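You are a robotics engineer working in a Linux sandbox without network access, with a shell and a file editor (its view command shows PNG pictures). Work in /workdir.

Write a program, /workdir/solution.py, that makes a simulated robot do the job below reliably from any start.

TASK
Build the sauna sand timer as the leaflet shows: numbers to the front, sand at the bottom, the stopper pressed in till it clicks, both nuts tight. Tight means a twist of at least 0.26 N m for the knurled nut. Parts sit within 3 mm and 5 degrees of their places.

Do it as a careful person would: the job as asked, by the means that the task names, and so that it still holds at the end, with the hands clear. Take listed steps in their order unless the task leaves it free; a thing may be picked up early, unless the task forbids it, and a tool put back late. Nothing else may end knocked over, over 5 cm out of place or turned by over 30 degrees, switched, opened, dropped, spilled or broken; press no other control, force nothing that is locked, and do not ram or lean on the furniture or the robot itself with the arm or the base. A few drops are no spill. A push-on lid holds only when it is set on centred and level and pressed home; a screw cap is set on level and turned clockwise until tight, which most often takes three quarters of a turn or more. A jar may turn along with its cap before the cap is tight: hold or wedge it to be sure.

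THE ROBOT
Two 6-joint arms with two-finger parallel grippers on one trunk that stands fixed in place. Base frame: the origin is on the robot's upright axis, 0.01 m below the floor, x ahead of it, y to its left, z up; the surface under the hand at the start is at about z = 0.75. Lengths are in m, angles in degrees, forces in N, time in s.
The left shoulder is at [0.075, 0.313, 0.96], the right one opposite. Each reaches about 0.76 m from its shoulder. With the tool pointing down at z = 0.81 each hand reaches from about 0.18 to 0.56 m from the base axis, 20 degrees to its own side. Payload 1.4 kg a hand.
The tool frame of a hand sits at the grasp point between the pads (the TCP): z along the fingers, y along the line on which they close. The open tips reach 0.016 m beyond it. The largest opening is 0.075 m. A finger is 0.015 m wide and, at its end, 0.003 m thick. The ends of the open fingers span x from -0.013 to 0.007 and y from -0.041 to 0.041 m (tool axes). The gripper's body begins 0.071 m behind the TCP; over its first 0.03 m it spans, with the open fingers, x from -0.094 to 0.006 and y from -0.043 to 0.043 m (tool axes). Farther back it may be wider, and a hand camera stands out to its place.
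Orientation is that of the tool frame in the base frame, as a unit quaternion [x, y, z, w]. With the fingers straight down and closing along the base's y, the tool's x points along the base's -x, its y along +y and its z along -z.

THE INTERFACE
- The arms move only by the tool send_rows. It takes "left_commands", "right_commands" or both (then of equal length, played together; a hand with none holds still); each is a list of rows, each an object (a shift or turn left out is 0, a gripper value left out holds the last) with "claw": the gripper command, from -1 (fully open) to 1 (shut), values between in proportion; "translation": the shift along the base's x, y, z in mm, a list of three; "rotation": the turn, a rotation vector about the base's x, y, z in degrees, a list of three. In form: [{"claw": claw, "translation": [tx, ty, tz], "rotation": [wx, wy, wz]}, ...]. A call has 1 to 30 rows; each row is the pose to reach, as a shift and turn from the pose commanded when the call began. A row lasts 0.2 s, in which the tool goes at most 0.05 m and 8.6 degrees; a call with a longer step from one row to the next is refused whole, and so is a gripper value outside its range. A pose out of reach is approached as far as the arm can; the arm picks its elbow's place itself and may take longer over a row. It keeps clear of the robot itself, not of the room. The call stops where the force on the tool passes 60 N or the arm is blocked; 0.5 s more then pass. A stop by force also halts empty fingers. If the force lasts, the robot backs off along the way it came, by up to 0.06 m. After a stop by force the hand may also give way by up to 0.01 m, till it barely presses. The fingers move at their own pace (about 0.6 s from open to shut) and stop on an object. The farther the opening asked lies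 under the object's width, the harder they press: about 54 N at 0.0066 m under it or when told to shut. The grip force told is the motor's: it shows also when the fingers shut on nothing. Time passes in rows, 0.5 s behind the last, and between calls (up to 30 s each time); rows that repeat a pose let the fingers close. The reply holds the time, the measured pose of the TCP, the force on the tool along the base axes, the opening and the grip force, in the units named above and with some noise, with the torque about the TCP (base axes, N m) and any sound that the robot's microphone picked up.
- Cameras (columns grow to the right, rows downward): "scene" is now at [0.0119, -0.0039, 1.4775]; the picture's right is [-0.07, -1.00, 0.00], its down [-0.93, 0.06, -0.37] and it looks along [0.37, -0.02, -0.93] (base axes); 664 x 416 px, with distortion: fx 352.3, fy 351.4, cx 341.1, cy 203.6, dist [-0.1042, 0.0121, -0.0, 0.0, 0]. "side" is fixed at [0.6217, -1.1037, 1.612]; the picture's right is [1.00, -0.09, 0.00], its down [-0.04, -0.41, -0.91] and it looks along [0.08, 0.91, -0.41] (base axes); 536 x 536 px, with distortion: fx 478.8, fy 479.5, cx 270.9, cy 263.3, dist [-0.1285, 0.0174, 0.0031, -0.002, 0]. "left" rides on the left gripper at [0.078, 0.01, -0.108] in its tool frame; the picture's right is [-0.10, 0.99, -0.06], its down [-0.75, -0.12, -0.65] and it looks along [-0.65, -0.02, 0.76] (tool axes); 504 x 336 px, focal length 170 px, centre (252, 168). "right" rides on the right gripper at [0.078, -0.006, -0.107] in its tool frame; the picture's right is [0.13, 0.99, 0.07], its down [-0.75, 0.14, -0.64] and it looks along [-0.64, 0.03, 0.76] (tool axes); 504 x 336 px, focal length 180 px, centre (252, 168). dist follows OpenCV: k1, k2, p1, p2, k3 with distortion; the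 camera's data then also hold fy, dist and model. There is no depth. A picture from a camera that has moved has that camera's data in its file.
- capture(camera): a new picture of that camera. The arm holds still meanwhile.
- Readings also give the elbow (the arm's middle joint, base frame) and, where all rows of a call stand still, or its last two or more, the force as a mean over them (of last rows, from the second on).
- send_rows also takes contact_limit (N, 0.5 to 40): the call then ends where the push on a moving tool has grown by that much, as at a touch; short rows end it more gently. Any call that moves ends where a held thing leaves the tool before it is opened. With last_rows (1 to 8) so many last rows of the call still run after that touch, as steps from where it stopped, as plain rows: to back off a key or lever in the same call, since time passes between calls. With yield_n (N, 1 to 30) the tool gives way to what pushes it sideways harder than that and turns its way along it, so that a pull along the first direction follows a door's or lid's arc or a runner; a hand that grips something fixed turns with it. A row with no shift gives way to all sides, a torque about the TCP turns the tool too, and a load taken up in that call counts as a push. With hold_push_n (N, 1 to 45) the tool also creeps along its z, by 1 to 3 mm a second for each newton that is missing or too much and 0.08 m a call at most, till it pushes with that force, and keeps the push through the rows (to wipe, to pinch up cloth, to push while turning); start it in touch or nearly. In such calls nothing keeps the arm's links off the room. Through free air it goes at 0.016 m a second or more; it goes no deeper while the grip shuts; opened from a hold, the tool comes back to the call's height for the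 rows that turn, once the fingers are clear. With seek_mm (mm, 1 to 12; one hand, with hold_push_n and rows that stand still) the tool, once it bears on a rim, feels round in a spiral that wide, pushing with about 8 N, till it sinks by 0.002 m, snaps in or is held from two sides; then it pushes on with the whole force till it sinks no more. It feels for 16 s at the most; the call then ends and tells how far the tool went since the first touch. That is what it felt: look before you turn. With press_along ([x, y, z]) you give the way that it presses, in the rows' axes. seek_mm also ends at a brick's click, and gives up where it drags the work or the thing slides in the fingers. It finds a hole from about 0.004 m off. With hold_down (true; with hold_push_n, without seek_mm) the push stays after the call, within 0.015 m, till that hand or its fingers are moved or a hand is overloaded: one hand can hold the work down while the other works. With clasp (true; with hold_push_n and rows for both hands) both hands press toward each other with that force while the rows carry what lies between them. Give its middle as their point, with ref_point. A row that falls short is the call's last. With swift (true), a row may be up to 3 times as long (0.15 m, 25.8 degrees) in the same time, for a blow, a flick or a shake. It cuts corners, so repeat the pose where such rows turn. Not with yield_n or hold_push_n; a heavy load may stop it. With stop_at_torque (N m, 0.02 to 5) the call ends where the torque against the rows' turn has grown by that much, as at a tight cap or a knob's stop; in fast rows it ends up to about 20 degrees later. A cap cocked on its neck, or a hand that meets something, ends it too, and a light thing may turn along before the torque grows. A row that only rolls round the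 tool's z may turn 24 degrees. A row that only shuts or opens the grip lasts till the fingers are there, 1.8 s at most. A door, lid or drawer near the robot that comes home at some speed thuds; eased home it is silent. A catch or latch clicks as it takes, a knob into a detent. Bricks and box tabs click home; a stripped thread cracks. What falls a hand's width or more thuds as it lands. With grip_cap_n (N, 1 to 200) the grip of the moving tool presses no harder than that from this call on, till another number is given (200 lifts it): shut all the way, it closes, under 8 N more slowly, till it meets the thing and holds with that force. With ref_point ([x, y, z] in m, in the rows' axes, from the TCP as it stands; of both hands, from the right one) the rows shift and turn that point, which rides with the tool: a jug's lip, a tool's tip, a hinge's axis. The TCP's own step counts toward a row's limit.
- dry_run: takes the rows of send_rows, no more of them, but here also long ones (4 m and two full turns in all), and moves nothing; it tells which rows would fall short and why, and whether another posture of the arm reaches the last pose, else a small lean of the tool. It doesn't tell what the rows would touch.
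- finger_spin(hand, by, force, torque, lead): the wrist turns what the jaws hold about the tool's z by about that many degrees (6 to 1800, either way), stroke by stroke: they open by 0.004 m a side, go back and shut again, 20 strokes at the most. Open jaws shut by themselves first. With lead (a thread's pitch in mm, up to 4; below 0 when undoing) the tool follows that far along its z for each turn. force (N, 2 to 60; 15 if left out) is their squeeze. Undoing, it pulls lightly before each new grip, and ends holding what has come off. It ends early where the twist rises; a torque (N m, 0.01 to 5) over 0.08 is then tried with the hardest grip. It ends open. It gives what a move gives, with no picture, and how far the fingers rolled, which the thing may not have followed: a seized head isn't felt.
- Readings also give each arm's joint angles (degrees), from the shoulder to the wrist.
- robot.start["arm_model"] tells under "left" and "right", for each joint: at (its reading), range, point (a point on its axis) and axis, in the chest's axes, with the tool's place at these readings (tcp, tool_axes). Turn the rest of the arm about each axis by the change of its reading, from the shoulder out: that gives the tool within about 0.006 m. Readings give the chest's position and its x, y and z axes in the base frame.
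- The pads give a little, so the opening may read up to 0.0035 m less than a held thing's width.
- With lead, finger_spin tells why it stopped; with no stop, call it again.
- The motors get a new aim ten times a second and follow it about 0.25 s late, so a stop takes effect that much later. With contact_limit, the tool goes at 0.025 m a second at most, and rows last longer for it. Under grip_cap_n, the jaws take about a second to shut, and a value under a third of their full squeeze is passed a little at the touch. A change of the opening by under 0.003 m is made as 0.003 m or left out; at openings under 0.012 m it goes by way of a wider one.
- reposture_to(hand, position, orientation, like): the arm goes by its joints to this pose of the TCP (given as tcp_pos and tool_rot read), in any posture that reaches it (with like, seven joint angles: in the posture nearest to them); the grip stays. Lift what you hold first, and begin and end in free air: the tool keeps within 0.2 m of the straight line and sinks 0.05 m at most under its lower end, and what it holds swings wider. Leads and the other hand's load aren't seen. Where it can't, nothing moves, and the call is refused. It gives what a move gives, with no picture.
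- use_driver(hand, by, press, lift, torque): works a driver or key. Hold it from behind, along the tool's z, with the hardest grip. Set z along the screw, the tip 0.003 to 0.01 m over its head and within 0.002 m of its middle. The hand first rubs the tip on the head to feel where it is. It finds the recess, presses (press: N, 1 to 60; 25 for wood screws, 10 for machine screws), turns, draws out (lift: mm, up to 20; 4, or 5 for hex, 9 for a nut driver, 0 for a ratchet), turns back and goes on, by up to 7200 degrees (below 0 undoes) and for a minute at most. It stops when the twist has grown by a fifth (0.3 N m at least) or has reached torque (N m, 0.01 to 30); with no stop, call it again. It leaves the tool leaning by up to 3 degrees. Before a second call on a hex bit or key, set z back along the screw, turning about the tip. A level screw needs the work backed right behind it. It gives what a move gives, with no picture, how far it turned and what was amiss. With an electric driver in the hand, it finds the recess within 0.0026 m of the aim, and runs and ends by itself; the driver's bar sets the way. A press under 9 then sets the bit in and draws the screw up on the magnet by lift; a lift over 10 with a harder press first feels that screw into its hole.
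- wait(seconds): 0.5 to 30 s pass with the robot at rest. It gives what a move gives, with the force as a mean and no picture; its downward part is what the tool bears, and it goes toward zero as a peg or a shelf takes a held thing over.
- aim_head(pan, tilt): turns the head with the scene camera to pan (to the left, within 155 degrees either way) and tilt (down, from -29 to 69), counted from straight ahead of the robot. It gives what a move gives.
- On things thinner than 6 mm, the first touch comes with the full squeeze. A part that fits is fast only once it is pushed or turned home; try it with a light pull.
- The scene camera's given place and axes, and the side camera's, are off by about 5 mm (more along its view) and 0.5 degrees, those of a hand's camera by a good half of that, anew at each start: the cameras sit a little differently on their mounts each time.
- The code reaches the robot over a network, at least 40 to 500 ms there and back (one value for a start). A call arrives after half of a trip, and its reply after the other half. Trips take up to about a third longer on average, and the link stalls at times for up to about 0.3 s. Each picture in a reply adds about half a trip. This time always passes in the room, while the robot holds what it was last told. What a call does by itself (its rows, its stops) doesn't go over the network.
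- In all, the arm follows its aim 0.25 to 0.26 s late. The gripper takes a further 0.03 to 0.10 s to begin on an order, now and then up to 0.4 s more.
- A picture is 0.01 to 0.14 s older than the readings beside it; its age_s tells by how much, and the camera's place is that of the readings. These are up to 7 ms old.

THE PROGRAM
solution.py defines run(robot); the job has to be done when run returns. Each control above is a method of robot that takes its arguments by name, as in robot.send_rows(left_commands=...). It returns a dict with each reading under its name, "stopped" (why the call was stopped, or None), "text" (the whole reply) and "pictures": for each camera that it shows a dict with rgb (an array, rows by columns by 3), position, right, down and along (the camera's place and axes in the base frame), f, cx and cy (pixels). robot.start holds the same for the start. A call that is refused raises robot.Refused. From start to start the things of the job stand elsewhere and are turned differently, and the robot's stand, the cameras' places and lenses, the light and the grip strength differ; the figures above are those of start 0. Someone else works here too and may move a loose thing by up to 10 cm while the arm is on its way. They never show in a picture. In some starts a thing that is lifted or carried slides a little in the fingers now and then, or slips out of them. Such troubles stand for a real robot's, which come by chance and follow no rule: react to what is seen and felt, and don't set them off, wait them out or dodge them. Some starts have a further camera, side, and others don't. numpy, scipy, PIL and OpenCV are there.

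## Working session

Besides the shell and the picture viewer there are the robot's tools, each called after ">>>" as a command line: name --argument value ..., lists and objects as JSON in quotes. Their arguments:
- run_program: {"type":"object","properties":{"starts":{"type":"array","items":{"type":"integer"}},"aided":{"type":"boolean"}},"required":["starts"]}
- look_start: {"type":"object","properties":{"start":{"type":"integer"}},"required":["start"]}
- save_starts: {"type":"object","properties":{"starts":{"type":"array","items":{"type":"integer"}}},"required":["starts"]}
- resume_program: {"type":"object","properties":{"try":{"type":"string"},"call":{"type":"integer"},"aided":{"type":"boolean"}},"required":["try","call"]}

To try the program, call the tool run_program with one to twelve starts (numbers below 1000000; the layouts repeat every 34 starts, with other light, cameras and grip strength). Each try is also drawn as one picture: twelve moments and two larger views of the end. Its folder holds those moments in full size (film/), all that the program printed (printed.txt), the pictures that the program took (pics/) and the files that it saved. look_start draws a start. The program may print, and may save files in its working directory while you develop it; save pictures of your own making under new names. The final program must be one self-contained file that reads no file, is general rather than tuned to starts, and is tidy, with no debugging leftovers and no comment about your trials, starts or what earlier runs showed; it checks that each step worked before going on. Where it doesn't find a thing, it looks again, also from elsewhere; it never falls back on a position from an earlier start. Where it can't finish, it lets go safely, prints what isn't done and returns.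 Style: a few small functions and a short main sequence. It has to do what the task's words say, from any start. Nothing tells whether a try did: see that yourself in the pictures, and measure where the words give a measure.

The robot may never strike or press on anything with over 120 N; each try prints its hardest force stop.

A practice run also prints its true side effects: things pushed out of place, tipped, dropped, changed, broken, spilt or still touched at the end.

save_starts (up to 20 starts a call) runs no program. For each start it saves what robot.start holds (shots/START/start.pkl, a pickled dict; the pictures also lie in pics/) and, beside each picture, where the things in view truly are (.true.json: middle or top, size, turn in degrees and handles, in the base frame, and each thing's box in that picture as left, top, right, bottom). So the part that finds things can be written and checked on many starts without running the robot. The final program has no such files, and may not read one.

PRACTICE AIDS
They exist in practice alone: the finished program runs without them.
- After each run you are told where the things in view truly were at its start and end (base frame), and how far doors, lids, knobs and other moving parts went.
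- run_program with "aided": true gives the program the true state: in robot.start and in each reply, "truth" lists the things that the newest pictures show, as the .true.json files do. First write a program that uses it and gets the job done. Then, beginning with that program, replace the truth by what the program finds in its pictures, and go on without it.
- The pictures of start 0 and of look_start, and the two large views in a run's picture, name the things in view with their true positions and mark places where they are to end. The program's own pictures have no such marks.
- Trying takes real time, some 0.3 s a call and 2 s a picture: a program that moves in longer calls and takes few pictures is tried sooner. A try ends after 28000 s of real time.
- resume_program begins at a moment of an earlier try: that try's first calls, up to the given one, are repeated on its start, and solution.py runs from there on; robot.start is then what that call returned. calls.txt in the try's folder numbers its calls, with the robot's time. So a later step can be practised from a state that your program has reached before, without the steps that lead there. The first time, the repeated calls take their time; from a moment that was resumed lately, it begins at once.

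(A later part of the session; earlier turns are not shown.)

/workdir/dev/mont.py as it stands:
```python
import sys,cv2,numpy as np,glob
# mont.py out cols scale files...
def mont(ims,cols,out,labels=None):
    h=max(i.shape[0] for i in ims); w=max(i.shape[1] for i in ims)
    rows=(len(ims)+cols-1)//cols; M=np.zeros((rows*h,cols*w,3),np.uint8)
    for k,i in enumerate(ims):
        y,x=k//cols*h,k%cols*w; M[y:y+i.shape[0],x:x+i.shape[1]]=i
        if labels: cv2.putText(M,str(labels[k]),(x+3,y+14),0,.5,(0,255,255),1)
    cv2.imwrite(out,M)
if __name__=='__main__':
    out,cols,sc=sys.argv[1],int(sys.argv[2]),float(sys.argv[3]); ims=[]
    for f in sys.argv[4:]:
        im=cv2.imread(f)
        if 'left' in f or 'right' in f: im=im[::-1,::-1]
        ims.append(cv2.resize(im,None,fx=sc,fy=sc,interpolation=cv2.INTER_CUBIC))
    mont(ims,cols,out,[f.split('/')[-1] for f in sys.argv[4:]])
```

```bash
cd /workdir; cat src/55_find.py src/60_room.py src/65_rig.py
```

```text
# ---------------------------------------------------------------- finding things in pictures

# Red over green, blue over green and brightness, as logarithms and against the mat: mean and spread.
COLOURS = {
    "scale": ((0.28, -0.3, 0.1), (0.16, 0.33, 0.6)),
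    "glass": ((0.62, -0.3, -0.2), (0.18, 0.3, 0.5)),
    "spindle": ((0.35, -0.5, 0.1), (0.12, 0.3, 0.5)),
    "crossbar": ((0.45, -0.27, -0.3), (0.15, 0.2, 0.5)),
    "stopper": ((0.13, 0.02, -0.95), (0.1, 0.12, 0.45)),
    "washer": ((0.11, 0.0, 0.5), (0.07, 0.1, 0.45)),
    "nut": ((0.3, -0.85, 0.0), (0.12, 0.3, 0.5)),
}
# How well the outline of a part matches at the least where it really is.
CLEAR = {"scale": 0.4, "glass": 0.22, "spindle": 0.4, "crossbar": 0.45, "stopper": 0.55, "washer": 0.45,
         "nut": 0.45, "base": 0.45}


def kind(name):
    return name.split()[0]


def grid(half_x, half_y, step):
    x, y = (np.arange(-(half // step), half // step + 1) * step for half in (half_x, half_y))
    return np.stack(np.meshgrid(x, y, [0.0]), -1).reshape(-1, 3)


def shown(model, picture, name, points):
    """The pixels of those points, given in a thing's frame, that the picture shows."""
    camera, points = model.camera_frame(picture)[0], carry(model.where(name), points)
    seen = carry(inverse(camera), points)
    uv = picture.project(seen)
    return uv[picture.shows(uv) & (seen[:, 2] > 0) & ~model.hidden(camera[:3, 3], points)]


def sighting(model, pictures, name):
    """How well a thing's edges show where it is thought to be; NaN if it is out of sight."""
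    matches = [m for o in model.outlines(pictures, [name]) for m in o.picture.match(o.uv, o.normals)]
    return np.mean(matches) if len(matches) >= 10 else np.nan


def is_seen(model, pictures, name):
    return sighting(model, pictures, name) > CLEAR[kind(name)]


def find_mat(model, picture):
    """A camera's first fit, which may start far off: by the mat's colour, then by its edges."""
    rough, step = model.copy(), 0
    for blurs in ((14, 8, 4, 2), (6, 4, 2, 1.5), (4, 3, 2, 1.5)):
        step = step + rough.search([picture], ["mat"], Picture.mat_edge, blurs)
        rough.shift(model.values, step)
        rough.spread = rough.spread / 5
    names = [name for name in KIT if name in model.values]
    model.fit([picture], names, step=step + rough.search([picture], names))


def align(model, picture, unsure=()):
    """Fits the model to all that the picture shows, but for things that are no longer there."""
    names = [name for name in KIT if name in model.values and name not in unsure]
    names += [name for name, (hand, _) in FINGERS.items() if hand == picture.camera]
    step, trial = model.search([picture], names), model.copy()
    trial.shift(model.values, step)
    there = [o.name for o in trial.outlines([picture], names) if picture.match(o.uv, o.normals, 1.0).mean() > 0.15]
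    if there:
        model.fit([picture], there, step=step)
    mat = shown(model, picture, "board", grid(0.32, 0.135, 0.015))
    if len(mat) > 50:
        model.mat_tint[picture.camera] = np.median(sample(picture.tint, mat), 0)


def refit(model, pictures, name, doubts):
    """A copy of the model with a thing that may have shifted by so much fitted anew."""
    trial = model.copy()
    trial.loosen(name, doubts)
    trial.fit(pictures, [name], step=trial.search(pictures, [name]))
    return trial


def likeness(model, picture, name):
    """Per pixel, from 0 to 1, how like the part's colour it is, where no other thing accounts for that."""
    mean, spread = np.array(COLOURS[kind(name)], np.float32)
    like = np.exp(-0.5 * (((picture.tint - model.mat_tint[picture.camera] - mean) / spread) ** 2).sum(2))
    unexplained, camera = np.ones_like(like), inverse(model.camera_frame(picture)[0])
    for other in set(KIT) & set(model.values) - {name, "board"}:
        T = camera @ model.where(other)
        for corners, _ in KIT[other].solids:
            seen = carry(T, corners * model.size)
            if seen[:, 2].min() > 0.03:
                cv2.fillConvexPoly(unexplained, cv2.convexHull(picture.project(seen).round().astype(np.int32)), 0.3)
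    return like * unexplained


def resting_poses(name, fallen=False):
    """The ways in which a part can rest on the mat."""
    shape = KIT[name]
    yaws = [turn(2, a * DEG) for a in range(-88, 272, 8)]
    if not fallen:
        return yaws[:23] if name in ("scale", "crossbar") else [np.eye(4)]
    lying = pose((0, shape.middle[2], shape.points[:, 1].max())) @ turn(0, np.pi / 2)
    return [pose(2 * shape.middle) @ turn(0, np.pi)] + [yaw @ lying for yaw in yaws]


def candidates(model, picture, name, rests, near, within):
    """The poses on the board near a point that suit the part's colour and outline, the best first."""
    shape, size, like = KIT[name], model.size, likeness(model, picture, name)
    board = inverse(model.camera_frame(picture)[0]) @ model.where("board")
    filling = shape.filling[np.random.default_rng(0).permutation(len(shape.filling))[:20]] * size
    tiles, shifts, found = grid(within + 0.016, within + 0.016, 0.032), grid(0.0165, 0.0165, 0.002), []
    for tile in tiles[np.linalg.norm(tiles, axis=1) < within + 0.022] + near:
        uv = picture.project(carry(board, tile + shifts + UP * carry(rests[0], filling)[:, 2].mean()))
        if (sample(like, uv) * picture.shows(uv) > 0.3).sum() < 10:
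            continue
        for rest in rests:
            T, moves = board @ pose(tile) @ rest, (shifts @ board[:3, :3].T)[:, None]
            colour = sample(like, picture.project(carry(T, filling) + moves)).mean(1)
            kept = np.flatnonzero(colour > 0.2)
            outline = model.outline(picture, name, T, most=60) if len(kept) else None
            if outline and len(outline.uv) > 8:
                uv = picture.project(carry(T, outline.points * size) + moves[kept])
                scores = (picture.match(uv, outline.normals, 0.7) * picture.shows(uv)).mean(1) + colour[kept] / 2
                best = kept[scores.argmax()]
                found.append((scores.max(), colour[best], pose(tile + shifts[best]) @ rest))
    return [(colour, T) for _, colour, T in sorted(found, key=lambda f: -f[0])]


def locate(model, picture, name, near, within, fallen=False):
    """Looks for a part within some distance of a point of the board. Says if it was found."""
    trials = []
    for colour, T in candidates(model, picture, name, resting_poses(name, fallen), near, within)[:6]:
        trial = model.copy()
        trial.put(name, T, RESTING_DOUBT.get(kind(name), doubt(3, 0.1, 0.1, 0)), "board")
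        trial.fit([picture], [name], (1.4, 1.0, 0.7))
        if is_seen(trial, [picture], name):
            trials.append((sighting(trial, [picture], name) + colour / 2, trial))
    if trials:
        model.adopt(max(trials, key=lambda t: t[0])[1])
    return bool(trials)


RESTING_DOUBT = {"scale": doubt(3, 1, 2, 5), "glass": doubt(3, 1, 0.5, 0), "crossbar": doubt(3, 2, 3, 5),
                 "washer": doubt(3, 0.5, 0.5, 0)}


# ---------------------------------------------------------------- reach and room

def ease(model, hand, T):
    """From 0 at the edge of the arm's reach to 1 well inside it; below 0 out of reach."""
    joints, spare = model.joints_for(hand, T)
    slack = np.minimum(joints - JOINT_LOW, JOINT_HIGH - joints) - np.array([4, 4, 4, 4, 15, 4]) * DEG
    return min(1.0, (spare - 0.006) / 0.04, slack.min() / (12 * DEG))


def hand_pieces(opening):
    return [(PALM, np.eye(4)), (CAMERA, np.eye(4))] + [(FINGER[s], pose((0, s * opening / 2, 0))) for s in (1, -1)]


class Room:
    """All that a hand could run into, as points."""

    def __init__(self, model, hand, ignore=()):
        self.model, self.hand, self.floor = model, hand, model.where("board")[2, 3]
        names = [n for n in KIT if n in model.values and n not in ignore and model.parents[n] != hand]
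        clouds = [carry(model.where(n), KIT[n].cloud * model.size) for n in names]
        clouds.append(carry(model.where("board"), LEAFLET.cloud))
        self.points = np.vstack(clouds)
        if OTHER[hand] not in ignore:
            self.add_hand(model.where(OTHER[hand]), model.opening[OTHER[hand]])

    def add_hand(self, T, opening):
        self.points = np.vstack([self.points] + [carry(T @ at, shape.cloud) for shape, at in hand_pieces(opening)])

    def gap(self, T, opening, load=None):
        """The room round the hand at this pose, up to 30 mm. A load is a part's name and its pose in the hand."""
        points, gap = carry(inverse(T), self.points), 0.03
        for shape, at in hand_pieces(opening):
            spare = 0.0 if shape in FINGER.values() else 0.006
            local = points - at[:3, 3]
            near = local[beyond(shape.bounds, local) < gap + spare]
            gap = min(gap, carry(T @ at, shape.corners)[:, 2].min() - self.floor - spare,
                      shape.gaps(near).min(initial=1) - spare)
        if load:
            local = carry(inverse(load[1]), points) / self.model.size
            gap = min(gap, beyond(KIT[load[0]].bounds, local).min(),
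                      carry(T @ load[1], KIT[load[0]].cloud)[:, 2].min() - self.floor)
        return gap


# ---------------------------------------------------------------- moving and looking

FRICTION_LAG = np.array([0.27, 0.6, 0.6, 0.55, 0.4, 0.35]) * DEG
PARKED = {hand: tool_pose((0.3, 0.53 * SIDE[hand], 1.0), 30 * SIDE[hand] * DEG, 70 * DEG) for hand in HANDS}


def line(A, B, step):
    """Poses from A to B, without A, a step or four degrees apart."""
    length = max(np.linalg.norm((B - A)[:3, 3]) / step, np.linalg.norm(turn_between(A, B)) / (4 * DEG))
    return [between(A, B, share) for share in np.linspace(0, 1, int(length) + 2)[1:]]


class Rig:
    """The robot together with the model. All poses are true ones, not the readings."""

    def __init__(self, robot):
        self.robot, self.model, self.told = robot, Model(), {}
        self.take_in(robot.start)
        self.aim = dict(self.told)
        self.lag = {hand: np.outer((-1, 1), FRICTION_LAG) for hand in HANDS}
        self.parked = set()

    def take_in(self, reply):
        self.reply = reply
        for hand in HANDS:
            axes = Rotation.from_quat(reply[hand + "_tool_rot"]).as_matrix()
            self.told[hand] = pose(reply[hand + "_tcp_pos"], axes)
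            self.model.read(hand, self.told[hand], reply[hand + "_gripper_width"])

    def force(self, hand):
        return np.array(self.reply[hand + "_ft_force"])

    def load(self, hand):
        """The part in a hand and its pose there, if any."""
        return next(((n, self.model.values[n]) for n in KIT if self.model.parents.get(n) == hand), None)

    def picture(self, camera):
        picture = Picture(camera, self.robot.capture(camera=camera)["pictures"][camera])
        if camera in HANDS and camera + " lens" not in self.model.values:
            self.model.put(camera + " lens", inverse(self.told[camera]) @ picture.told_pose,
                           doubt(2.5, 3.5, 0.35, 0.35), camera)
        return picture

    def look(self, *cameras, unsure=()):
        pictures = [self.picture(camera) for camera in cameras]
        for picture in pictures:
            align(self.model, picture, unsure)
        return pictures

    def send(self, hand, aims, claw=None, **options):
        """Sends poses as rows, with more rows between those that lie too far apart."""
        poses = []
        for A, B in zip([self.aim[hand]] + aims, aims):
            count = int(max(np.linalg.norm((B - A)[:3, 3]) / 0.048, np.linalg.norm(turn_between(A, B)) / (8.2 * DEG)))
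            poses += [between(A, B, share) for share in np.linspace(0, 1, count + 2)[1:]]
        for first in range(0, len(poses), 20):
            chunk, start = poses[first:first + 20], self.aim[hand]
            rows = [{"translation": ((T - start)[:3, 3] / MM).tolist(),
                     "rotation": (turn_between(start, T) / DEG).tolist(),
                     **({} if claw is None else {"claw": claw})} for T in chunk]
            self.take_in(self.robot.send_rows(**{hand + "_commands": rows}, **options))
            self.aim[hand] = chunk[-1]
            if self.reply["stopped"] or "out of reach" in self.reply["text"]:
                self.aim[hand] = self.told[hand]
                raise Trouble(self.reply["stopped"] or f"the {hand} hand fell short")

    def drive(self, hand, path, learn=False):
        """Goes through these joint readings, each joint's command leading by what its friction takes."""
        at, command = self.model.joints[hand], joint_angles(hand, self.aim[hand])[0]
        lag, ways, aims = self.lag[hand], np.zeros(6), []
        for joints in path:
            moves = np.abs(joints - at) > 0.04 * DEG
            ways = np.where(moves, np.sign(joints - at), ways)
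            command = np.where(moves, joints + np.where(ways > 0, lag[1], lag[0]), command)
            at = np.where(moves, joints, at)
            aims.append(arm_frames(hand, command)[0])
        self.parked.discard(hand)
        self.send(hand, aims)
        if learn:
            lag += 0.5 * (ways == [[-1], [1]]) * (at - self.model.joints[hand]).clip(-0.4 * DEG, 0.4 * DEG)

    def follow(self, hand, poses, learn=False):
        path, spares = zip(*(self.model.joints_for(hand, T) for T in poses))
        if min(spares) < 0.002 or np.any((path < JOINT_LOW + 1.5 * DEG) | (path > JOINT_HIGH - 1.5 * DEG)):
            raise Trouble(f"the {hand} hand can't reach there")
        self.drive(hand, path, learn)

    def slide(self, hand, T, step=0.012, learn=True):
        """Moves in a straight line."""
        self.follow(hand, line(self.model.where(hand), T, step), learn)

    def settle(self, hand, T, within=1.0 * MM):
        for _ in range(4):
            self.slide(hand, T)
            if np.linalg.norm((T - self.model.where(hand))[:3, 3]) < within:
                break

    def route(self, hand, T, height):
        """A way through the joints to a pose, that rises to a height in between."""
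        stops, path = [self.model.joints[hand]], []
        for end in (self.model.where(hand), T):
            joints = self.model.joints_for(hand, lifted(end, max(0, height - end[2, 3])))[0]
            stops.append(joints.clip(JOINT_LOW + np.array([4, 4, 30, 4, 4, 4]) * DEG, JOINT_HIGH - 4 * DEG))
        stops.append(self.model.joints_for(hand, T)[0])
        for a, b in zip(stops, stops[1:]):
            A, B = arm_frames(hand, a)[0], arm_frames(hand, b)[0]
            length = max(np.linalg.norm((B - A)[:3, 3]) / 0.03, np.abs(b - a).max() / (7 * DEG))
            path += list(np.linspace(a, b, int(length + 1.99))[1:])
        return path or stops[-1:]

    def travel(self, hand, T):
        """Goes to a pose by the lowest way that keeps clear of everything."""
        model, room, load = self.model, Room(self.model, hand), self.load(hand)
        ends = [(end[:3, 3], room.gap(end, model.opening[hand], load)) for end in (model.where(hand), T)]

        def lack(joints):
            at = model.hand_at(hand, joints)
            needed = min(0.02, *(gap - 0.003 + 0.1 * np.linalg.norm(at[:3, 3] - end) for end, gap in ends))
            return needed - room.gap(at, model.opening[hand], load)

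        routes = []
        for height in room.floor + np.arange(0.05, 0.4, 0.04):
            path = self.route(hand, T, height)
            routes.append((max(map(lack, path)), path))
            if routes[-1][0] <= 0:
                break
        worst, path = min(routes, key=lambda route: route[0])
        if worst > 0.008:
            raise Trouble(f"the {hand} hand has no clear way")
        self.drive(hand, path)

    def park(self, hand):
        if hand not in self.parked:
            self.travel(hand, PARKED[hand])
            self.parked.add(hand)

    def open(self, hand, opening):
        self.send(hand, [self.aim[hand]], claw=max(-1.0, 1 - 2 * opening / FULL_OPENING))

    def shut(self, hand, squeeze):
        self.send(hand, [self.aim[hand]], claw=1.0, grip_cap_n=squeeze)
```

```bash
cd /workdir; cat src/70_survey.py src/75_plan.py src/80_steps.py; cat dev/m1.py dev/dbg.py dev/build.py
```

```text
# ---------------------------------------------------------------- the first look round

# Where on the board the kit keeps each part (mm), and how far from there to look first.
HOMES = {
    "glass": ((*GLASS_HOLDER, 2), 10), "scale": ((*SCALE_HOLDER, 1), 45), "crossbar": ((245, 97, 8), 45),
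    "washer 1": ((*WASHER_PEGS[0], 8), 10), "washer 2": ((*WASHER_PEGS[1], 8), 10),
    "spindle 1": ((*SPINDLE_PEGS[1], 0), 45), "spindle 2": ((*SPINDLE_PEGS[0], 0), 45),
    "stopper": ((140, -40, 0), 80), "nut 1": ((260, -85, 0), 110), "nut 2": ((260, -85, 0), 110),
}


def find_board(rig):
    """Finds the board and the base with the head camera, and leaves the head turned to them."""
    for pan, tilt in ((5, 55), (25, 50), (-20, 50), (5, 40)):
        rig.take_in(rig.robot.aim_head(pan=pan, tilt=tilt))
        model, picture = rig.model.copy(), rig.picture("scene")
        ahead = turn(2, pan * DEG) @ pose((0.47, 0, 0.752)) @ turn(2, -np.pi / 2)
        model.put("board", ahead, doubt(80, 8, 0, 10))
        model.put("base", pose(np.array((*JIG, 0)) * MM * model.size), doubt(1.5, 0, 0, 0.5), "board")
        find_mat(model, picture)
        if is_seen(model, [picture], "base"):
            align(model, picture)
            rig.model.adopt(model)
            return picture
    raise Trouble("the kit is nowhere to be seen")


def calibrate(rig, hand):
    """Learns how a hand and its camera really sit, from a few views of the board."""
    model = rig.model
    for index, (x, y, z, yaw, pitch) in enumerate(((200, -60, 230, 25, 70), (130, -30, 190, 55, 50),
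                                                   (240, 0, 180, -5, 60))):
        view = tool_pose(np.array((-x * SIDE[hand], y, z)) * MM, (90 - yaw * SIDE[hand]) * DEG, pitch * DEG)
        rig.travel(hand, model.where("board") @ view)
        picture = rig.picture(hand)
        if index == 0:
            fingers = [name for name in FINGERS if name.startswith(hand)]
            model.fit([picture], fingers, step=model.search([picture], fingers))
            find_mat(model, picture)
        align(model, picture)


def survey(rig):
    for hand in HANDS:
        rig.drive(hand, rig.route(hand, PARKED[hand], PARKED[hand][2, 3]))
    picture = find_board(rig)
    for name, (home, within) in HOMES.items():
        locate(rig.model, picture, name, np.array(home) * MM * rig.model.size, within * MM)
    for hand in ("right", "left"):
        calibrate(rig, hand)


# ---------------------------------------------------------------- choosing grips and views

# place: the part's foot in the base's frame (mm); rim: the height at which it meets its hole or rod;
# slack: how far above its place it is let go; squeeze: N.
Part = namedtuple("Part", "place rim slack squeeze")
PARTS = {
    "scale": Part((*SLOT, 10), BASE_TOP, 0, 35),
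    "glass": Part((*SEAT, 10), BASE_TOP, 0, 20),
    "spindle 1": Part((*RODS[1], 20), ROD_TOP, 1, 25),
    "spindle 2": Part((*RODS[0], 20), ROD_TOP, 1, 25),
    "crossbar": Part((*SEAT, 120), ROD_TOP, 0.5, 40),
    "stopper": Part((*SEAT, 127), 134, 2, 25),
    "washer 1": Part((*RODS[0], 134), ROD_TOP, 4, 20),
    "washer 2": Part((*RODS[1], 134), ROD_TOP, 4, 20),
    "nut 1": Part((*RODS[0], 138.3), ROD_TOP, 4, 25),
    "nut 2": Part((*RODS[1], 138.3), ROD_TOP, 4, 25),
}

# Where a part can be pinched (mm), its width there, and the ways in which the hand may point (degrees).
ALL_ROUND = range(0, 360, 15)
HOLDS = {
    "scale": [((0, 0, z), 50, [yaw]) for z in (90, 68, 46) for yaw in (90, 270)]
             + [((x, 0, z), 5, [yaw]) for z in (90, 55) for x, yaw in ((-8, 0), (8, 180))],
    "glass": [((0, 0, z), 26, ALL_ROUND) for z in (100, 108, 88, 22)],
    "spindle": [((0, 0, z), 21, ALL_ROUND) for z in (84, 50)],
    "crossbar": [((x, 0, 11.3), 44, [yaw]) for x in (0, 25, -25) for yaw in (0, 180)],
    "stopper": [((0, 0, 18.5), 34, ALL_ROUND)],
    "washer": [((0, 0, 7), 22.3, ALL_ROUND)],
    "nut": [((0, 0, 12), 26, ALL_ROUND)],
}
PITCHES = range(2, 91, 8)
PINCH = pose((0, 0, 0.008))
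WIDE, AJAR = 0.016, 0.008

# The hand's pose in the part's frame where it takes the part and where it leaves it.
Grip = namedtuple("Grip", "score hand width take leave")


def place_of(model, name):
    return model.where("base") @ pose(np.array(PARTS[name].place) * MM * model.size)


def rim_height(model, name):
    """How far above its place the part meets its hole or rod."""
    return (PARTS[name].rim - PARTS[name].place[2]) * MM * model.size


def approach_of(model, name):
    """Where the part is held for a look before it goes in."""
    offset = (0, -0.015, 0.03) if PARTS[name].rim == BASE_TOP else (0, 0, 0.018)
    return lifted(place_of(model, name), rim_height(model, name)) @ pose(offset)


def hover_height(model, name, at, T):
    """How far the hand has to rise from T till its fingertips are well above the part."""
    return max(0.02, carry(at, KIT[name].cloud * model.size)[:, 2].max() + 0.035 - T[2, 3])


def grip_families(model, name):
    """Sets of hand poses that are one and the same grip to the part, with how well each suits."""
    for (order, (point, width, yaws)), pitch in itertools.product(enumerate(HOLDS[kind(name)]), PITCHES):
        at = np.array(point) * MM * model.size
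        yield (-0.004 * abs(pitch - 50) - 0.03 * order, width * MM * model.size,
               [tool_pose(at, yaw * DEG, pitch * DEG) @ inverse(PINCH) for yaw in yaws])


def easiest(room, grips, stops, opening):
    """The grip that best reaches the part at all these stops, the first being the tightest, and its score."""
    model, hand = room.model, room.hand

    def comfort(grip):
        first = ease(model, hand, stops[0] @ grip)
        if first < 0:
            return first
        lean = abs(model.joints_for(hand, stops[0] @ grip)[0][4] - np.pi / 2)
        return min(first, *(ease(model, hand, T @ grip) for T in stops[1:])) * (1 - 0.1 * lean)

    best = (0.0, None)
    for bound, grip in sorted(((comfort(grip), grip) for grip in grips), key=lambda pair: -pair[0]):
        if bound <= best[0]:
            break
        if room.gap(stops[0] @ grip, opening) > 0.3 * MM:
            gap = min(room.gap(T @ grip, opening) for T in (lifted(stops[0], 0.006), between(*stops[:2], 0.4)))
            best = max(best, (bound * min(1, gap / 0.007), grip), key=lambda pair: pair[0])
    return best


def ways_to_take(model, hand, name):
    room, at = Room(model, hand, ignore=HANDS), model.where(name)
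    for _, width, grips in grip_families(model, name):
        yield easiest(room, grips, [at, lifted(at, hover_height(model, name, at, at @ grips[0]))], width + WIDE)


def ways_to_leave(model, hand, name):
    room = Room(model, hand, ignore=(*HANDS, name))
    stops = [lifted(place_of(model, name), PARTS[name].slack * MM), approach_of(model, name)]
    for _, width, grips in grip_families(model, name):
        if name == "crossbar":
            grips = grips + [turn(2, np.pi) @ grip for grip in grips]
        yield easiest(room, grips, stops, width + AJAR)


def grips_for(model, hand, name):
    """The grips with which this hand can both take the part and put it in its place."""
    ways = zip(grip_families(model, name), ways_to_take(model, hand, name), ways_to_leave(model, hand, name))
    return [Grip(min(taking[0], leaving[0]) * (1 + liking), hand, width, taking[1], leaving[1])
            for (liking, width, _), taking, leaving in ways if taking[0] and leaving[0]]


def spins_of(name):
    """The turns about its foot that leave a part as good as before."""
    if name == "scale":
        return [np.eye(4)]
    return [turn(2, yaw * DEG) for yaw in ((0, 180) if name == "crossbar" else ALL_ROUND)]


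def spin_to_leave(model, hand, name):
    """How the held part is best turned in its place; None if this grip can't take it there."""
    held, room = model.values[name], Room(model, hand, ignore=HANDS)
    stops = [lifted(place_of(model, name), PARTS[name].slack * MM + 0.003), approach_of(model, name)]
    score, grip = easiest(room, [spin @ inverse(held) for spin in spins_of(name)], stops, model.opening[hand] + AJAR)
    return grip @ held if score else None


def watch_pose(model, hand, works, targets):
    """A pose from which this hand's camera sees the targets from the side while the other hand works."""
    model, room, worker = model.copy(), Room(model, hand), OTHER[hand]
    for T in works:
        room.add_hand(T, model.opening[worker] + AJAR)
    model.joints[worker] = model.joints_for(worker, works[0])[0]
    focus, lens = np.mean(targets, 0), model.values[hand + " lens"][:3, 3]
    first_view = unit((focus - model.where(worker + " lens")[:3, 3])[:2])
    views = []
    for yaw, slope, distance, aside, above in itertools.product(
            np.arange(-100, 101, 15) * DEG, (12 * DEG, 32 * DEG), (0.14, 0.17, 0.21, 0.27),
            (-33 * DEG, 0, 33 * DEG), (5 * DEG, 22 * DEG)):
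        eye = focus - distance * tool_pose(focus, yaw, slope)[:3, 2]
        across = abs(first_view @ (np.sin(yaw), -np.cos(yaw)))
        views.append((across / distance, eye, tool_pose(eye, yaw + aside, slope + 40 * DEG - above) @ pose(-lens)))
    best = (0.0, None)
    for bound, eye, T in sorted(views, key=lambda view: -view[0]):
        if bound <= best[0]:
            break
        if ease(model, hand, T) > 0.2 and room.gap(T, model.opening[hand]) > 0.025:
            model.joints[hand] = model.joints_for(hand, T)[0]
            best = max(best, (bound * np.mean(~model.hidden(eye, targets, ignore=KIT)) ** 2, T), key=lambda v: v[0])
    return best[1]


# ---------------------------------------------------------------- taking parts

def confirm(rig, pictures, name, doubts):
    """Says if the part is about where it is thought to be, and follows it if it has shifted."""
    model = rig.model
    trial = refit(model, pictures, name, doubts)
    say('sight', name, sighting(model, pictures, name), sighting(trial, pictures, name))
    if is_seen(trial, pictures, name) and not sighting(trial, pictures, name) < sighting(model, pictures, name) + 0.08:
        model.adopt(trial)
    return is_seen(model, pictures, name)


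def clasp(rig, hand, name, width):
    """Shuts the fingers on a part, which then rides with the hand, midway between them."""
    model = rig.model
    rig.shut(hand, PARTS[name].squeeze)
    say('width', width / MM, model.opening[hand] / MM, rig.reply[hand + '_finger_force'])
    if not -4 * MM < model.opening[hand] - width < 4 * MM:
        raise Trouble(f"the fingers missed the {name}")
    model.hang(name, hand)
    model.loosen(name, doubt(0.8, 0.5, 1.0, 0))


def take(rig, name, grip):
    model, hand = rig.model, grip.hand

    def goal(height):
        return lifted(model.where(name) @ grip.take, height)

    hover = hover_height(model, name, model.where(name), goal(0))
    rig.park(OTHER[hand])
    rig.open(hand, grip.width + WIDE)
    rig.travel(hand, goal(hover))
    for height in (0.008, 0):
        if not confirm(rig, rig.look(hand), name, doubt(5, 0.5, 0.5, 3)):
            raise Trouble(f"the {name} is no longer there")
        rig.settle(hand, goal(height), 1.2 * MM + height / 2)
        say('off', (model.where(hand) - goal(height))[:3, 3] / MM)
    clasp(rig, hand, name, grip.width)
    rig.slide(hand, lifted(model.where(hand), 0.035), 0.005)
    confirm(rig, rig.look(hand), name, doubt(3, 3, 4, 2))


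# ---------------------------------------------------------------- putting parts in

def watch(rig, hand, works, targets):
    """Brings this hand's camera beside the other hand's work. Gives the cameras to look with."""
    T = watch_pose(rig.model, hand, works, targets)
    if T is None:
        return [OTHER[hand]]
    rig.travel(hand, T)
    return [OTHER[hand], hand]


def insert(rig, hand, name):
    model = rig.model
    spin, rim = spin_to_leave(model, hand, name), rim_height(model, name)

    def goal(at):
        return at @ spin @ inverse(model.values[name])

    def level(height):
        return lifted(place_of(model, name), height)

    def state():
        E = inverse(place_of(model, name)) @ model.where(name) @ inverse(spin)
        return E[:3, 3] / MM, turn_between(np.eye(4), E) / DEG, rig.force(hand)

    rig.travel(hand, goal(approach_of(model, name)))
    ring = np.vstack([circle(12, z, sides=6) for z in (-8, 5, 20)]) * MM
    cameras = watch(rig, OTHER[hand], [goal(level(rim)), goal(level(0))], carry(level(rim), ring))
    confirm(rig, rig.look(*cameras), name, doubt(3, 3, 4, 2))
    say('held', model.values[name][:3, 3] / MM, *state())
    rig.slide(hand, goal(level(rim + 0.012)))
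    say(*state())
    rig.slide(hand, goal(level(rim + 0.006)))
    say(*state())
    confirm(rig, rig.look(*cameras), name, doubt(3, 3, 4, 2))
    say('held', model.values[name][:3, 3] / MM, *state())
    for depth in (-3, -1, 1, 3, 5):
        rig.slide(hand, goal(level(rim - depth * MM)), learn=depth < 0)
        say(rim / MM - depth, *state())
    rig.look(*cameras)
    say('seen', *state())
    if state()[0][2] * MM > rim - 0.002:
        raise Trouble("stuck")
    end = PARTS[name].slack * MM
    for height in np.linspace(rim - 0.005, end, int((rim - end) / 0.02) + 2)[1:]:
        rig.slide(hand, goal(level(height)), 0.006, learn=False)
        say(height / MM, *state())
    model.hang(name, "base")
    rig.open(hand, model.opening[hand] + AJAR)
    rig.slide(hand, lifted(model.where(hand), hover_height(model, name, model.where(name), model.where(hand))), 0.006)
    model.put(name, pose(np.array(PARTS[name].place) * MM * model.size) @ spin, doubt(0.5, 3, 0.7, 0.3), "base")
    model.loosen("base", doubt(0.7, 0, 0, 0.4))
    confirm(rig, rig.look(*cameras), name, doubt(1, 5, 2, 1))
    say('placed', model.values[name][:3, 3] / MM / model.size, 'base', model.values['base'][:3, 3] / MM)


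def mount(rig, name):
    hand = "left" if rig.model.values[name][0, 3] < 0 else "right"
    take(rig, name, max(grips_for(rig.model, hand, name), key=lambda g: g.score))
    insert(rig, hand, name)


def run(robot):
    rig = Rig(robot)
    if 'board' not in rig.model.values: survey(rig)
    for name in PARTS:
        if rig.model.parents[name] in HANDS: insert(rig, rig.model.parents[name], name)
        elif rig.model.parents[name] != 'base': mount(rig, name)

# ---- practice harness
import pickle, time, traceback, base64, zlib, os
np.set_printoptions(precision=2, suppress=True, linewidth=200)
_LOG = []; _TXT = open('log.txt', 'w')
def say(*a): print(f'[{_Spy.calls}]', *[round(float(x), 2) if isinstance(x, (float, np.floating)) else '(' + ' '.join(f'{v:.1f}' for v in x.ravel()) + ')' if isinstance(x, np.ndarray) else x for x in a], file=_TXT, flush=True)
class _Spy:
    calls = 0
    def __init__(s, robot): s.r = robot; s.start = robot.start; s.Refused = robot.Refused
    def __getattr__(s, n):
        def f(**kw):
            o = getattr(s.r, n)(**kw); _Spy.calls += 1
            _LOG.append(('call', _Spy.calls, n, kw, dict(o)))
            if n != 'capture':
                extra = [l for l in o['text'].split('\n') if not l.startswith(('clock', 'left_', 'right_', 'chest', 'head pan', 'left joints', 'right joints', 'truth'))]
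                if extra: say('TEXT', extra)
            return o
        return f
_RIG = [None]
def snap(tag):
    rig = _RIG[0]; d = {k: v for k, v in vars(rig).items() if k not in ('robot', 'model', 'reply')}
    _LOG.append(('snap', _Spy.calls, tag, copy.deepcopy(vars(rig.model)), copy.deepcopy(d)))
_send = Rig.send
def _s(self, *a, **k):
    snap('send'); return _send(self, *a, **k)
Rig.send = _s
_pic = Rig.picture
def _p(self, *a, **k):
    snap('pic'); return _pic(self, *a, **k)
Rig.picture = _p
_init = Rig.__init__
def _i(self, robot):
    _init(self, robot); _RIG[0] = self
    if _STATE:
        _Spy.calls, m, d = pickle.loads(zlib.decompress(base64.b64decode(_STATE))); vars(self.model).update(m); vars(self).update(d); self.take_in(robot.start)
Rig.__init__ = _i
def _trace(name):
    g = globals()[name]
    def f(*a, **k):
        args = [x for x in a if isinstance(x, str)]; t = time.process_time(); snap(name + ' ' + ' '.join(args)); say('>', name, *args)
        try: r = g(*a, **k)
        except Trouble as e: say('!', name, *args, e); raise
        if isinstance(r, (bool, np.bool_)): say('<', name, *args, r)
        return r
    globals()[name] = f
for _n in _TRACE:
    if _n in globals(): _trace(_n)
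_run = run
def run(robot):
    _LOG.append(('call', 0, 'start', {}, dict(robot.start)))
    try: _run(_Spy(robot))
    except Exception: say(traceback.format_exc()); print(traceback.format_exc()[-600:])
    finally:
        snap('end'); say('cpu', round(time.process_time())); pickle.dump(_LOG, open('log.pkl', 'wb'))
# build.py [final] | [extra.py] [resume RUN CALL]
import sys,glob,pickle,zlib,base64,re
a=sys.argv[1:]; s=''.join(open(f).read() for f in sorted(glob.glob('/workdir/src/*.py')))
if 'final' in a:
    s=re.sub(r'^ *say\(.*\n','',s,flags=re.M).rstrip()+'\n'
else:
    for f in a:
        if f.endswith('.py'): s+='\n'+open(f).read()
    st=''
    if 'resume' in a:
        run,c=a[a.index('resume')+1:][:2]; L=pickle.load(open(f'/workdir/runs/{run}/log.pkl','rb'))
        e=[x for x in L if x[0]=='snap' and x[1]==int(c) and x[2] not in('send','pic')] or [x for x in L if x[0]=='snap' and x[1]==int(c)]
        st=base64.b64encode(zlib.compress(pickle.dumps((e[0][1],e[0][3],e[0][4])))).decode(); print('state',e[0][2])
    s+=f'\n_STATE={st!r}\n_TRACE="survey locate calibrate mount take hand_over insert let_go press_stopper tighten find confirm watch set_down".split()\n'+open('/workdir/dev/dbg.py').read()
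open('/workdir/solution.py','w').write(s); compile(s,'s','exec')
```

```bash
cd /workdir; ls runs runs/012*; for d in runs/012*; do echo == $d; cut -c1-200 $d/log.txt 2>/dev/null| tail -130; done; cat dev/lib.py dev/u.py dev/show.py
```

```text
runs:
003_start34
004_start34
005_start34
006_start34
007_start26
007_start29
008_start26
008_start29
009_start26
010_start26
011_start24
011_start29
012_start28
012_start29

runs/012_start28:
calls.txt
film
film.png
log.pkl
log.txt
pics
printed.txt
solution.py

runs/012_start29:
calls.txt
film
film.png
log.pkl
log.txt
pics
printed.txt
solution.py
== runs/012_start28
[10] > calibrate left
[16] > mount scale
[16] > take scale
[20] > confirm scale
[20] sight scale 0.62 0.66
[20] < confirm scale True
[21] off (-0.2 -0.7 0.0)
[22] > confirm scale
[22] sight scale 0.69 0.67
[22] < confirm scale True
[23] off (-1.1 0.3 0.4)
[24] width 47.73 47.3 31.1
[26] > confirm scale
[26] sight scale 0.72 0.76
[26] < confirm scale True
[26] > insert left scale
[27] > watch right
[30] > confirm scale
[30] sight scale 0.75 0.75
[30] < confirm scale True
[30] held (51.8 -1.3 74.4) (4.4 -17.4 41.2) (0.3 -0.5 -0.4) (-0.3 -1.6 0.5)
[31] (-0.9 0.1 23.1) (0.1 -0.5 -0.0) (-1.5 1.0 -0.5)
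[32] (1.9 0.6 16.4) (0.2 -0.4 0.0) (-1.1 1.6 0.1)
[34] > confirm scale
[34] sight scale 0.53 0.53
[34] < confirm scale True
[34] held (51.7 -1.3 74.7) (0.4 0.7 15.6) (0.1 -0.3 -0.2) (-1.1 1.6 0.1)
[35] 12.54 (1.1 1.8 13.5) (0.1 -0.3 -0.1) (-0.5 0.6 0.3)
[36] 10.54 (-1.0 -0.5 8.9) (-0.1 -0.0 0.1) (-0.2 -0.9 0.4)
[37] 8.54 (-0.6 -0.5 8.7) (-0.1 0.1 -0.2) (-1.3 1.5 0.0)
[38] 6.54 (-0.4 -1.4 5.5) (-0.4 0.0 0.3) (-1.6 1.3 -0.5)
[39] 4.54 (-0.2 -0.9 5.1) (-0.1 0.1 -0.0) (1.2 -0.2 -0.4)
[41] seen (-0.2 -0.7 4.3) (-0.3 -0.0 -0.3) (1.2 -0.2 -0.4)
[42] 0.0 (0.0 -0.1 1.0) (-0.0 0.1 0.1) (-0.3 -0.3 0.9)
[46] > confirm scale
[46] sight scale 0.56 0.6
[46] < confirm scale True
[46] placed (-0.1 20.0 7.6) base (0.1 31.8 0.0)
[46] > mount glass
[46] > take glass
[50] > confirm glass
[50] sight glass 0.58 0.61
[50] < confirm glass True
[51] off (0.0 0.3 -0.6)
[52] > confirm glass
[52] sight glass 0.62 0.63
[52] < confirm glass True
[53] off (-0.2 0.5 -0.7)
[54] width 24.8 24.0 16.1
[56] > confirm glass
[56] sight glass 0.61 0.63
[56] < confirm glass True
[56] > insert left glass
[58] > watch right
[61] > confirm glass
[61] sight glass 0.53 0.54
[61] < confirm glass True
[61] held (62.4 -0.6 85.5) (-2.0 -19.3 35.9) (-0.2 0.2 0.2) (0.3 -0.3 -0.1)
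[62] (-2.4 -5.8 17.7) (-0.6 0.6 -0.1) (-1.1 2.0 -1.2)
[63] (-2.0 -3.5 12.7) (-0.4 0.4 -0.1) (-0.4 -0.5 0.6)
[65] > confirm glass
[65] sight glass 0.48 0.5
[65] < confirm glass True
[65] held (62.5 -0.6 85.8) (-0.6 -3.7 12.7) (-0.5 0.6 -0.2) (-0.4 -0.5 0.6)
[66] 12.54 (-1.3 -3.2 10.0) (-0.7 0.3 -0.1) (0.5 -0.5 0.8)
[67] 10.54 (-3.0 2.0 10.7) (0.3 0.3 0.4) (0.5 -0.6 -0.3)
[68] 8.54 (2.8 0.6 10.4) (0.2 -0.4 -0.2) (0.0 0.3 1.3)
[69] 6.54 (0.2 0.8 8.5) (-0.0 -0.1 0.2) (0.5 -1.1 0.8)
[70] 4.54 (1.1 -1.1 4.7) (-0.2 -0.0 -0.3) (0.9 0.0 -0.2)
[72] seen (-0.2 0.3 5.0) (-0.2 0.0 -0.1) (0.9 0.0 -0.2)
[73] 0.0 (0.3 -0.1 -1.2) (-0.1 0.0 0.2) (-0.1 -0.5 0.0)
[77] > confirm glass
[77] sight glass 0.43 0.42
[77] < confirm glass True
[77] placed (0.4 -2.5 7.7) base (-0.2 31.8 0.0)
[77] > mount spindle 1
[77] > take spindle 1
[81] > confirm spindle 1
[81] sight spindle 1 0.68 0.68
[81] < confirm spindle 1 True
[82] off (-1.5 -0.6 0.0)
[83] > confirm spindle 1
[83] sight spindle 1 0.73 0.74
[83] < confirm spindle 1 True
[87] off (0.4 1.2 -0.4)
[88] width 20.03 19.2 21.2
[90] > confirm spindle 1
[90] sight spindle 1 0.58 0.61
[90] < confirm spindle 1 True
[90] > insert left spindle 1
[91] > watch right
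[94] > confirm spindle 1
[94] sight spindle 1 0.62 0.62
[94] < confirm spindle 1 True
[94] held (49.8 0.8 68.2) (-1.6 -1.6 135.8) (0.4 -0.1 -0.3) (-1.2 1.4 -0.7)
[95] (-1.4 -1.8 130.6) (-0.3 0.2 -0.1) (-1.2 2.3 -1.5)
[96] (1.4 0.3 126.9) (0.1 -0.3 -0.3) (0.7 -1.6 0.6)
[98] > confirm spindle 1
[98] sight spindle 1 0.56 0.56
[98] < confirm spindle 1 True
[98] held (49.8 0.7 68.3) (0.7 0.5 126.1) (0.1 -0.3 -0.2) (0.7 -1.6 0.6)
[99] 123.68 (1.1 -0.1 121.1) (-0.2 0.2 -0.2) (-0.7 0.8 0.1)
[100] 121.68 (-1.4 1.8 122.0) (-0.1 0.2 0.4) (1.3 -1.6 1.2)
[101] 119.68 (2.4 -0.9 121.8) (-0.2 -0.1 -0.2) (2.8 -1.2 1.0)
[102] 117.68 (0.7 1.6 121.4) (0.1 -0.3 0.1) (2.2 -2.4 2.0)
[103] 115.68 (2.0 0.6 121.6) (0.5 -0.2 -0.1) (1.3 -1.0 0.1)
[105] seen (1.4 1.1 121.1) (0.4 -0.3 0.0) (1.3 -1.0 0.1)
[105] ! insert left spindle 1 stuck
[105] ! mount spindle 1 stuck
[105] Traceback (most recent call last):
  File "solution.py", line 1389, in run
    try: _run(_Spy(robot))
         ~~~~^^^^^^^^^^^^^
  File "solution.py", line 1335, in run
    elif rig.model.parents[name] != 'base': mount(rig, name)
                                            ~~~~~^^^^^^^^^^^
  File "solution.py", line 1379, in f
    try: r = g(*a, **k)
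             ~^^^^^^^^^
  File "solution.py", line 1326, in mount
    insert(rig, hand, name)
    ~~~~~~^^^^^^^^^^^^^^^^^
  File "solution.py", line 1379, in f
    try: r = g(*a, **k)
             ~^^^^^^^^^
  File "solution.py", line 1309, in insert
    raise Trouble("stuck")
<run_path>.Trouble: stuck

[105] cpu 16
== runs/012_start29
[0] > survey
[4] > locate glass
[4] < locate glass True
[4] > locate scale
[4] < locate scale True
[4] > locate crossbar
[4] < locate crossbar True
[4] > locate washer 1
[4] < locate washer 1 True
[4] > locate washer 2
[4] < locate washer 2 True
[4] > locate spindle 1
[4] < locate spindle 1 True
[4] > locate spindle 2
[4] < locate spindle 2 True
[4] > locate stopper
[4] < locate stopper True
[4] > locate nut 1
[4] < locate nut 1 True
[4] > locate nut 2
[4] < locate nut 2 True
[4] > calibrate right
[10] > calibrate left
[16] > mount scale
[16] > take scale
[20] > confirm scale
[20] sight scale 0.72 0.74
[20] < confirm scale True
[21] off (-1.7 -1.2 0.9)
[22] > confirm scale
[22] sight scale 0.74 0.71
[22] < confirm scale True
[23] off (-0.4 0.6 0.1)
[24] width 46.8 45.8 31.9
[26] > confirm scale
[26] sight scale 0.7 0.72
[26] < confirm scale True
[26] > insert left scale
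[27] > watch right
[30] > confirm scale
[30] sight scale 0.66 0.63
[30] < confirm scale True
[30] held (53.6 0.0 72.2) (0.8 -15.1 39.9) (-0.1 0.0 -0.4) (0.2 -0.7 1.2)
[31] (-2.2 -1.6 19.2) (-0.4 0.4 0.0) (-2.2 1.4 0.1)
[32] (2.3 0.6 16.7) (0.4 -0.4 0.1) (0.3 0.5 0.3)
[34] > confirm scale
[34] sight scale 0.56 0.61
[34] < confirm scale True
[34] held (53.5 0.0 72.3) (1.7 0.3 16.3) (0.5 -0.4 -0.7) (0.3 0.5 0.3)
[35] 12.34 (-3.6 -1.4 10.2) (-0.1 0.4 -0.1) (-2.1 1.4 -0.2)
[36] 10.34 (0.1 -2.4 9.7) (-0.3 -0.0 -0.2) (-0.3 -0.4 -0.8)
[37] 8.34 (2.0 1.4 10.9) (0.4 -0.3 0.0) (-1.2 0.8 0.6)
[38] 6.34 (0.7 3.1 9.3) (0.6 -0.4 0.1) (-0.8 -0.2 2.6)
[39] 4.34 (1.7 2.0 9.3) (0.6 -0.2 -0.1) (-0.2 0.3 0.9)
[41] seen (1.9 2.6 9.5) (0.8 -0.4 -0.5) (-0.2 0.3 0.9)
[41] ! insert left scale stuck
[41] ! mount scale stuck
[41] Traceback (most recent call last):
  File "solution.py", line 1389, in run
    try: _run(_Spy(robot))
         ~~~~^^^^^^^^^^^^^
  File "solution.py", line 1335, in run
    elif rig.model.parents[name] != 'base': mount(rig, name)
                                            ~~~~~^^^^^^^^^^^
  File "solution.py", line 1379, in f
    try: r = g(*a, **k)
             ~^^^^^^^^^
  File "solution.py", line 1326, in mount
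    insert(rig, hand, name)
    ~~~~~~^^^^^^^^^^^^^^^^^
  File "solution.py", line 1379, in f
    try: r = g(*a, **k)
             ~^^^^^^^^^
  File "solution.py", line 1309, in insert
    raise Trouble("stuck")
<run_path>.Trouble: stuck

[41] cpu 8
import sys; sys.path.insert(0,'/workdir/dev')
from u import *
import time
say=print
for _f in sorted(glob.glob('/workdir/src/*.py')): exec(compile(open(_f).read(),_f,'exec'))
def tpose(o,h): return pose(o[h+'_tcp_pos'],Rotation.from_quat(o[h+'_tool_rot']).as_matrix())
def draw(m,p,names,s=3,box=None):
    im=cv2.resize((255*(p.rgb[...,::-1]/255)**.7).astype(np.uint8),None,fx=s,fy=s,interpolation=cv2.INTER_CUBIC)
    for o in m.outlines([p],names):
        for u in o.uv: cv2.circle(im,tuple((((u+.5)*s-.5)*16).astype(int)),8,(255,0,255),-1,cv2.LINE_AA,4)
    if box is not None:
        c=p.project(carry(inverse(m.camera_frame(p)[0]),box[0]))*s; im=cv2.getRectSubPix(im,box[1],tuple(np.round(c)+.5))
    return im if p.camera=='scene' else im[::-1,::-1].copy()

def rundir(r): return sorted(glob.glob(f'/workdir/runs/{r}'))[-1] if '_' in r else sorted(glob.glob(f'/workdir/runs/*_start{r}'))[-1]
def load(r): return pickle.load(open(rundir(r)+'/log.pkl','rb'))
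def model_of(e):
    m=Model(); vars(m).update(copy.deepcopy(e[3])); return m
def views(L):
    "call number, picture, and the model as it was when the arm next moved"
    for i,e in enumerate(L):
        if e[0]=='call' and e[2]=='capture':
            s=next(x for x in L[i:] if x[0]=='snap' and x[2] in('send','end'))
            yield e[1],(lambda e=e:Picture(e[3]['camera'],e[4]['pictures'][e[3]['camera']])),s,e[4].get('truth')
def true_err(m,TT):
    out={}
    for n in KIT:
        c=[T for t,T in TT.items() if kind(t)==kind(n)]
        if n in m.values and c and n not in('board','base'):
            E=m.where(n,'base'); out[n]=min(((E[:3,3]-(inverse(TT['base'])@T)[:3,3])*1000 for T in c),key=np.linalg.norm)
    return out
import json,pickle,glob,os,numpy as np,cv2,sys
sys.path.insert(0,'/workdir/dev')
from mont import mont
np.set_printoptions(precision=4,suppress=True,linewidth=170)
def truth(i):
    T={}
    for f in glob.glob(f'/workdir/shots/{i}/pics/*.true.json'):
        for t in json.load(open(f))['things']: T[(t['name'],tuple(t['centre']))]=t
    return [T[k] for k in sorted(T)]
def start(i): return pickle.load(open(f'/workdir/shots/{i}/start.pkl','rb'))
def proj(c,P):
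    R=np.array([c['right'],c['down'],c['along']]); q=(np.asarray(P)-c['position'])@R.T
    x,y=q[...,0]/q[...,2],q[...,1]/q[...,2]
    if c.get('dist') is not None:
        k1,k2,p1,p2,k3=c['dist']; r=x*x+y*y; g=1+k1*r+k2*r*r+k3*r**3
        x,y=x*g+2*p1*x*y+p2*(r+2*x*x),y*g+p1*(r+2*y*y)+2*p2*x*y
    return np.stack([c['f']*x+c['cx'],c.get('fy',c['f'])*y+c['cy']],-1)
def crop(f,x,y,w,h,s):
    im=cv2.imread(f) if isinstance(f,str) else f
    if isinstance(f,str) and ('left' in f or 'right' in f): im=im[::-1,::-1]
    M=np.array([[s,0,-s*x],[0,s,-s*y]],float)
    return cv2.warpAffine(np.ascontiguousarray(im),M,(int(w*s),int(h*s)),flags=cv2.INTER_CUBIC)
NM={'minute scale':'scale','sand glass':'glass','timer crossbar':'crossbar','rubber stopper':'stopper','timer base':'base','sand timer kit board':'board','spindle':'spindle #','timer washer':'washer #','knurled nut':'nut #','timer leaflet':'leaflet'}
def _P(p,a):
    T=np.eye(4); T[:3,3]=p; c,s=np.cos(a),np.sin(a); T[:2,:2]=[[c,-s],[s,c]]; return T
def layout(i,things=None):
    "true poses (foot frames) and k; board/base inferred where the truth lacks them"
    TT={};cnt={}
    for t in things or truth(i):
        n=NM.get(t['name'],'other'); cnt[n]=cnt.get(n,0)+1; TT[n.replace('#',str(cnt[n]))]=_P([*t['centre'][:2],t['foot_top_z'][0]],np.radians(t['yaw']))
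        if n=='crossbar': k=t['size'][0]/.15
    if 'base' not in TT:
        g=TT['glass'][:2,3]; w=(TT['washer 1']+TT['washer 2'])[:2,3]/2; a=np.arctan2(*(w-g)[::-1])-np.arctan2(-90.5,465)
        B=_P([*g,TT['nut 1'][2,3]],a)@_P([.19*k,-.0905*k,0],0); TT['board']=B; TT['base']=B@_P([0,.0333*k,0],0)
    else: TT['board']=TT['base']@_P([0,-.0333*k,0],0)
    return TT,k
# show.py RUN first last [thing[:z_mm] zoom] [raw]  -> pics/b.png
from lib import *
a=[x for x in sys.argv[1:] if x not in('raw','both')]; L=load(a[0]); ims=[];lab=[]
for c,pic,s,tr in views(L):
    if int(a[1])<=c<=int(a[2]):
        m=model_of(s); p=pic()
        for names in ([['mat'],m.things()] if 'both' in sys.argv else [['mat']] if 'raw' in sys.argv else [m.things()]):
            if len(a)>3:
                n,*z=a[3].split(':'); at=np.array([float(x) for x in (['0','0']+z)[-3:]])*MM if z else KIT[n].middle
                ims.append(draw(m,p,names,float(a[4]),(carry(m.where(n),at*m.size),(360,360))))
            else: ims.append(cv2.resize(draw(m,p,names,1.4),(705,470)))
            lab.append(f'{c} {p.camera}')
mont(ims,4 if len(a)>3 else 2,'/workdir/pics/b.png',lab)
```

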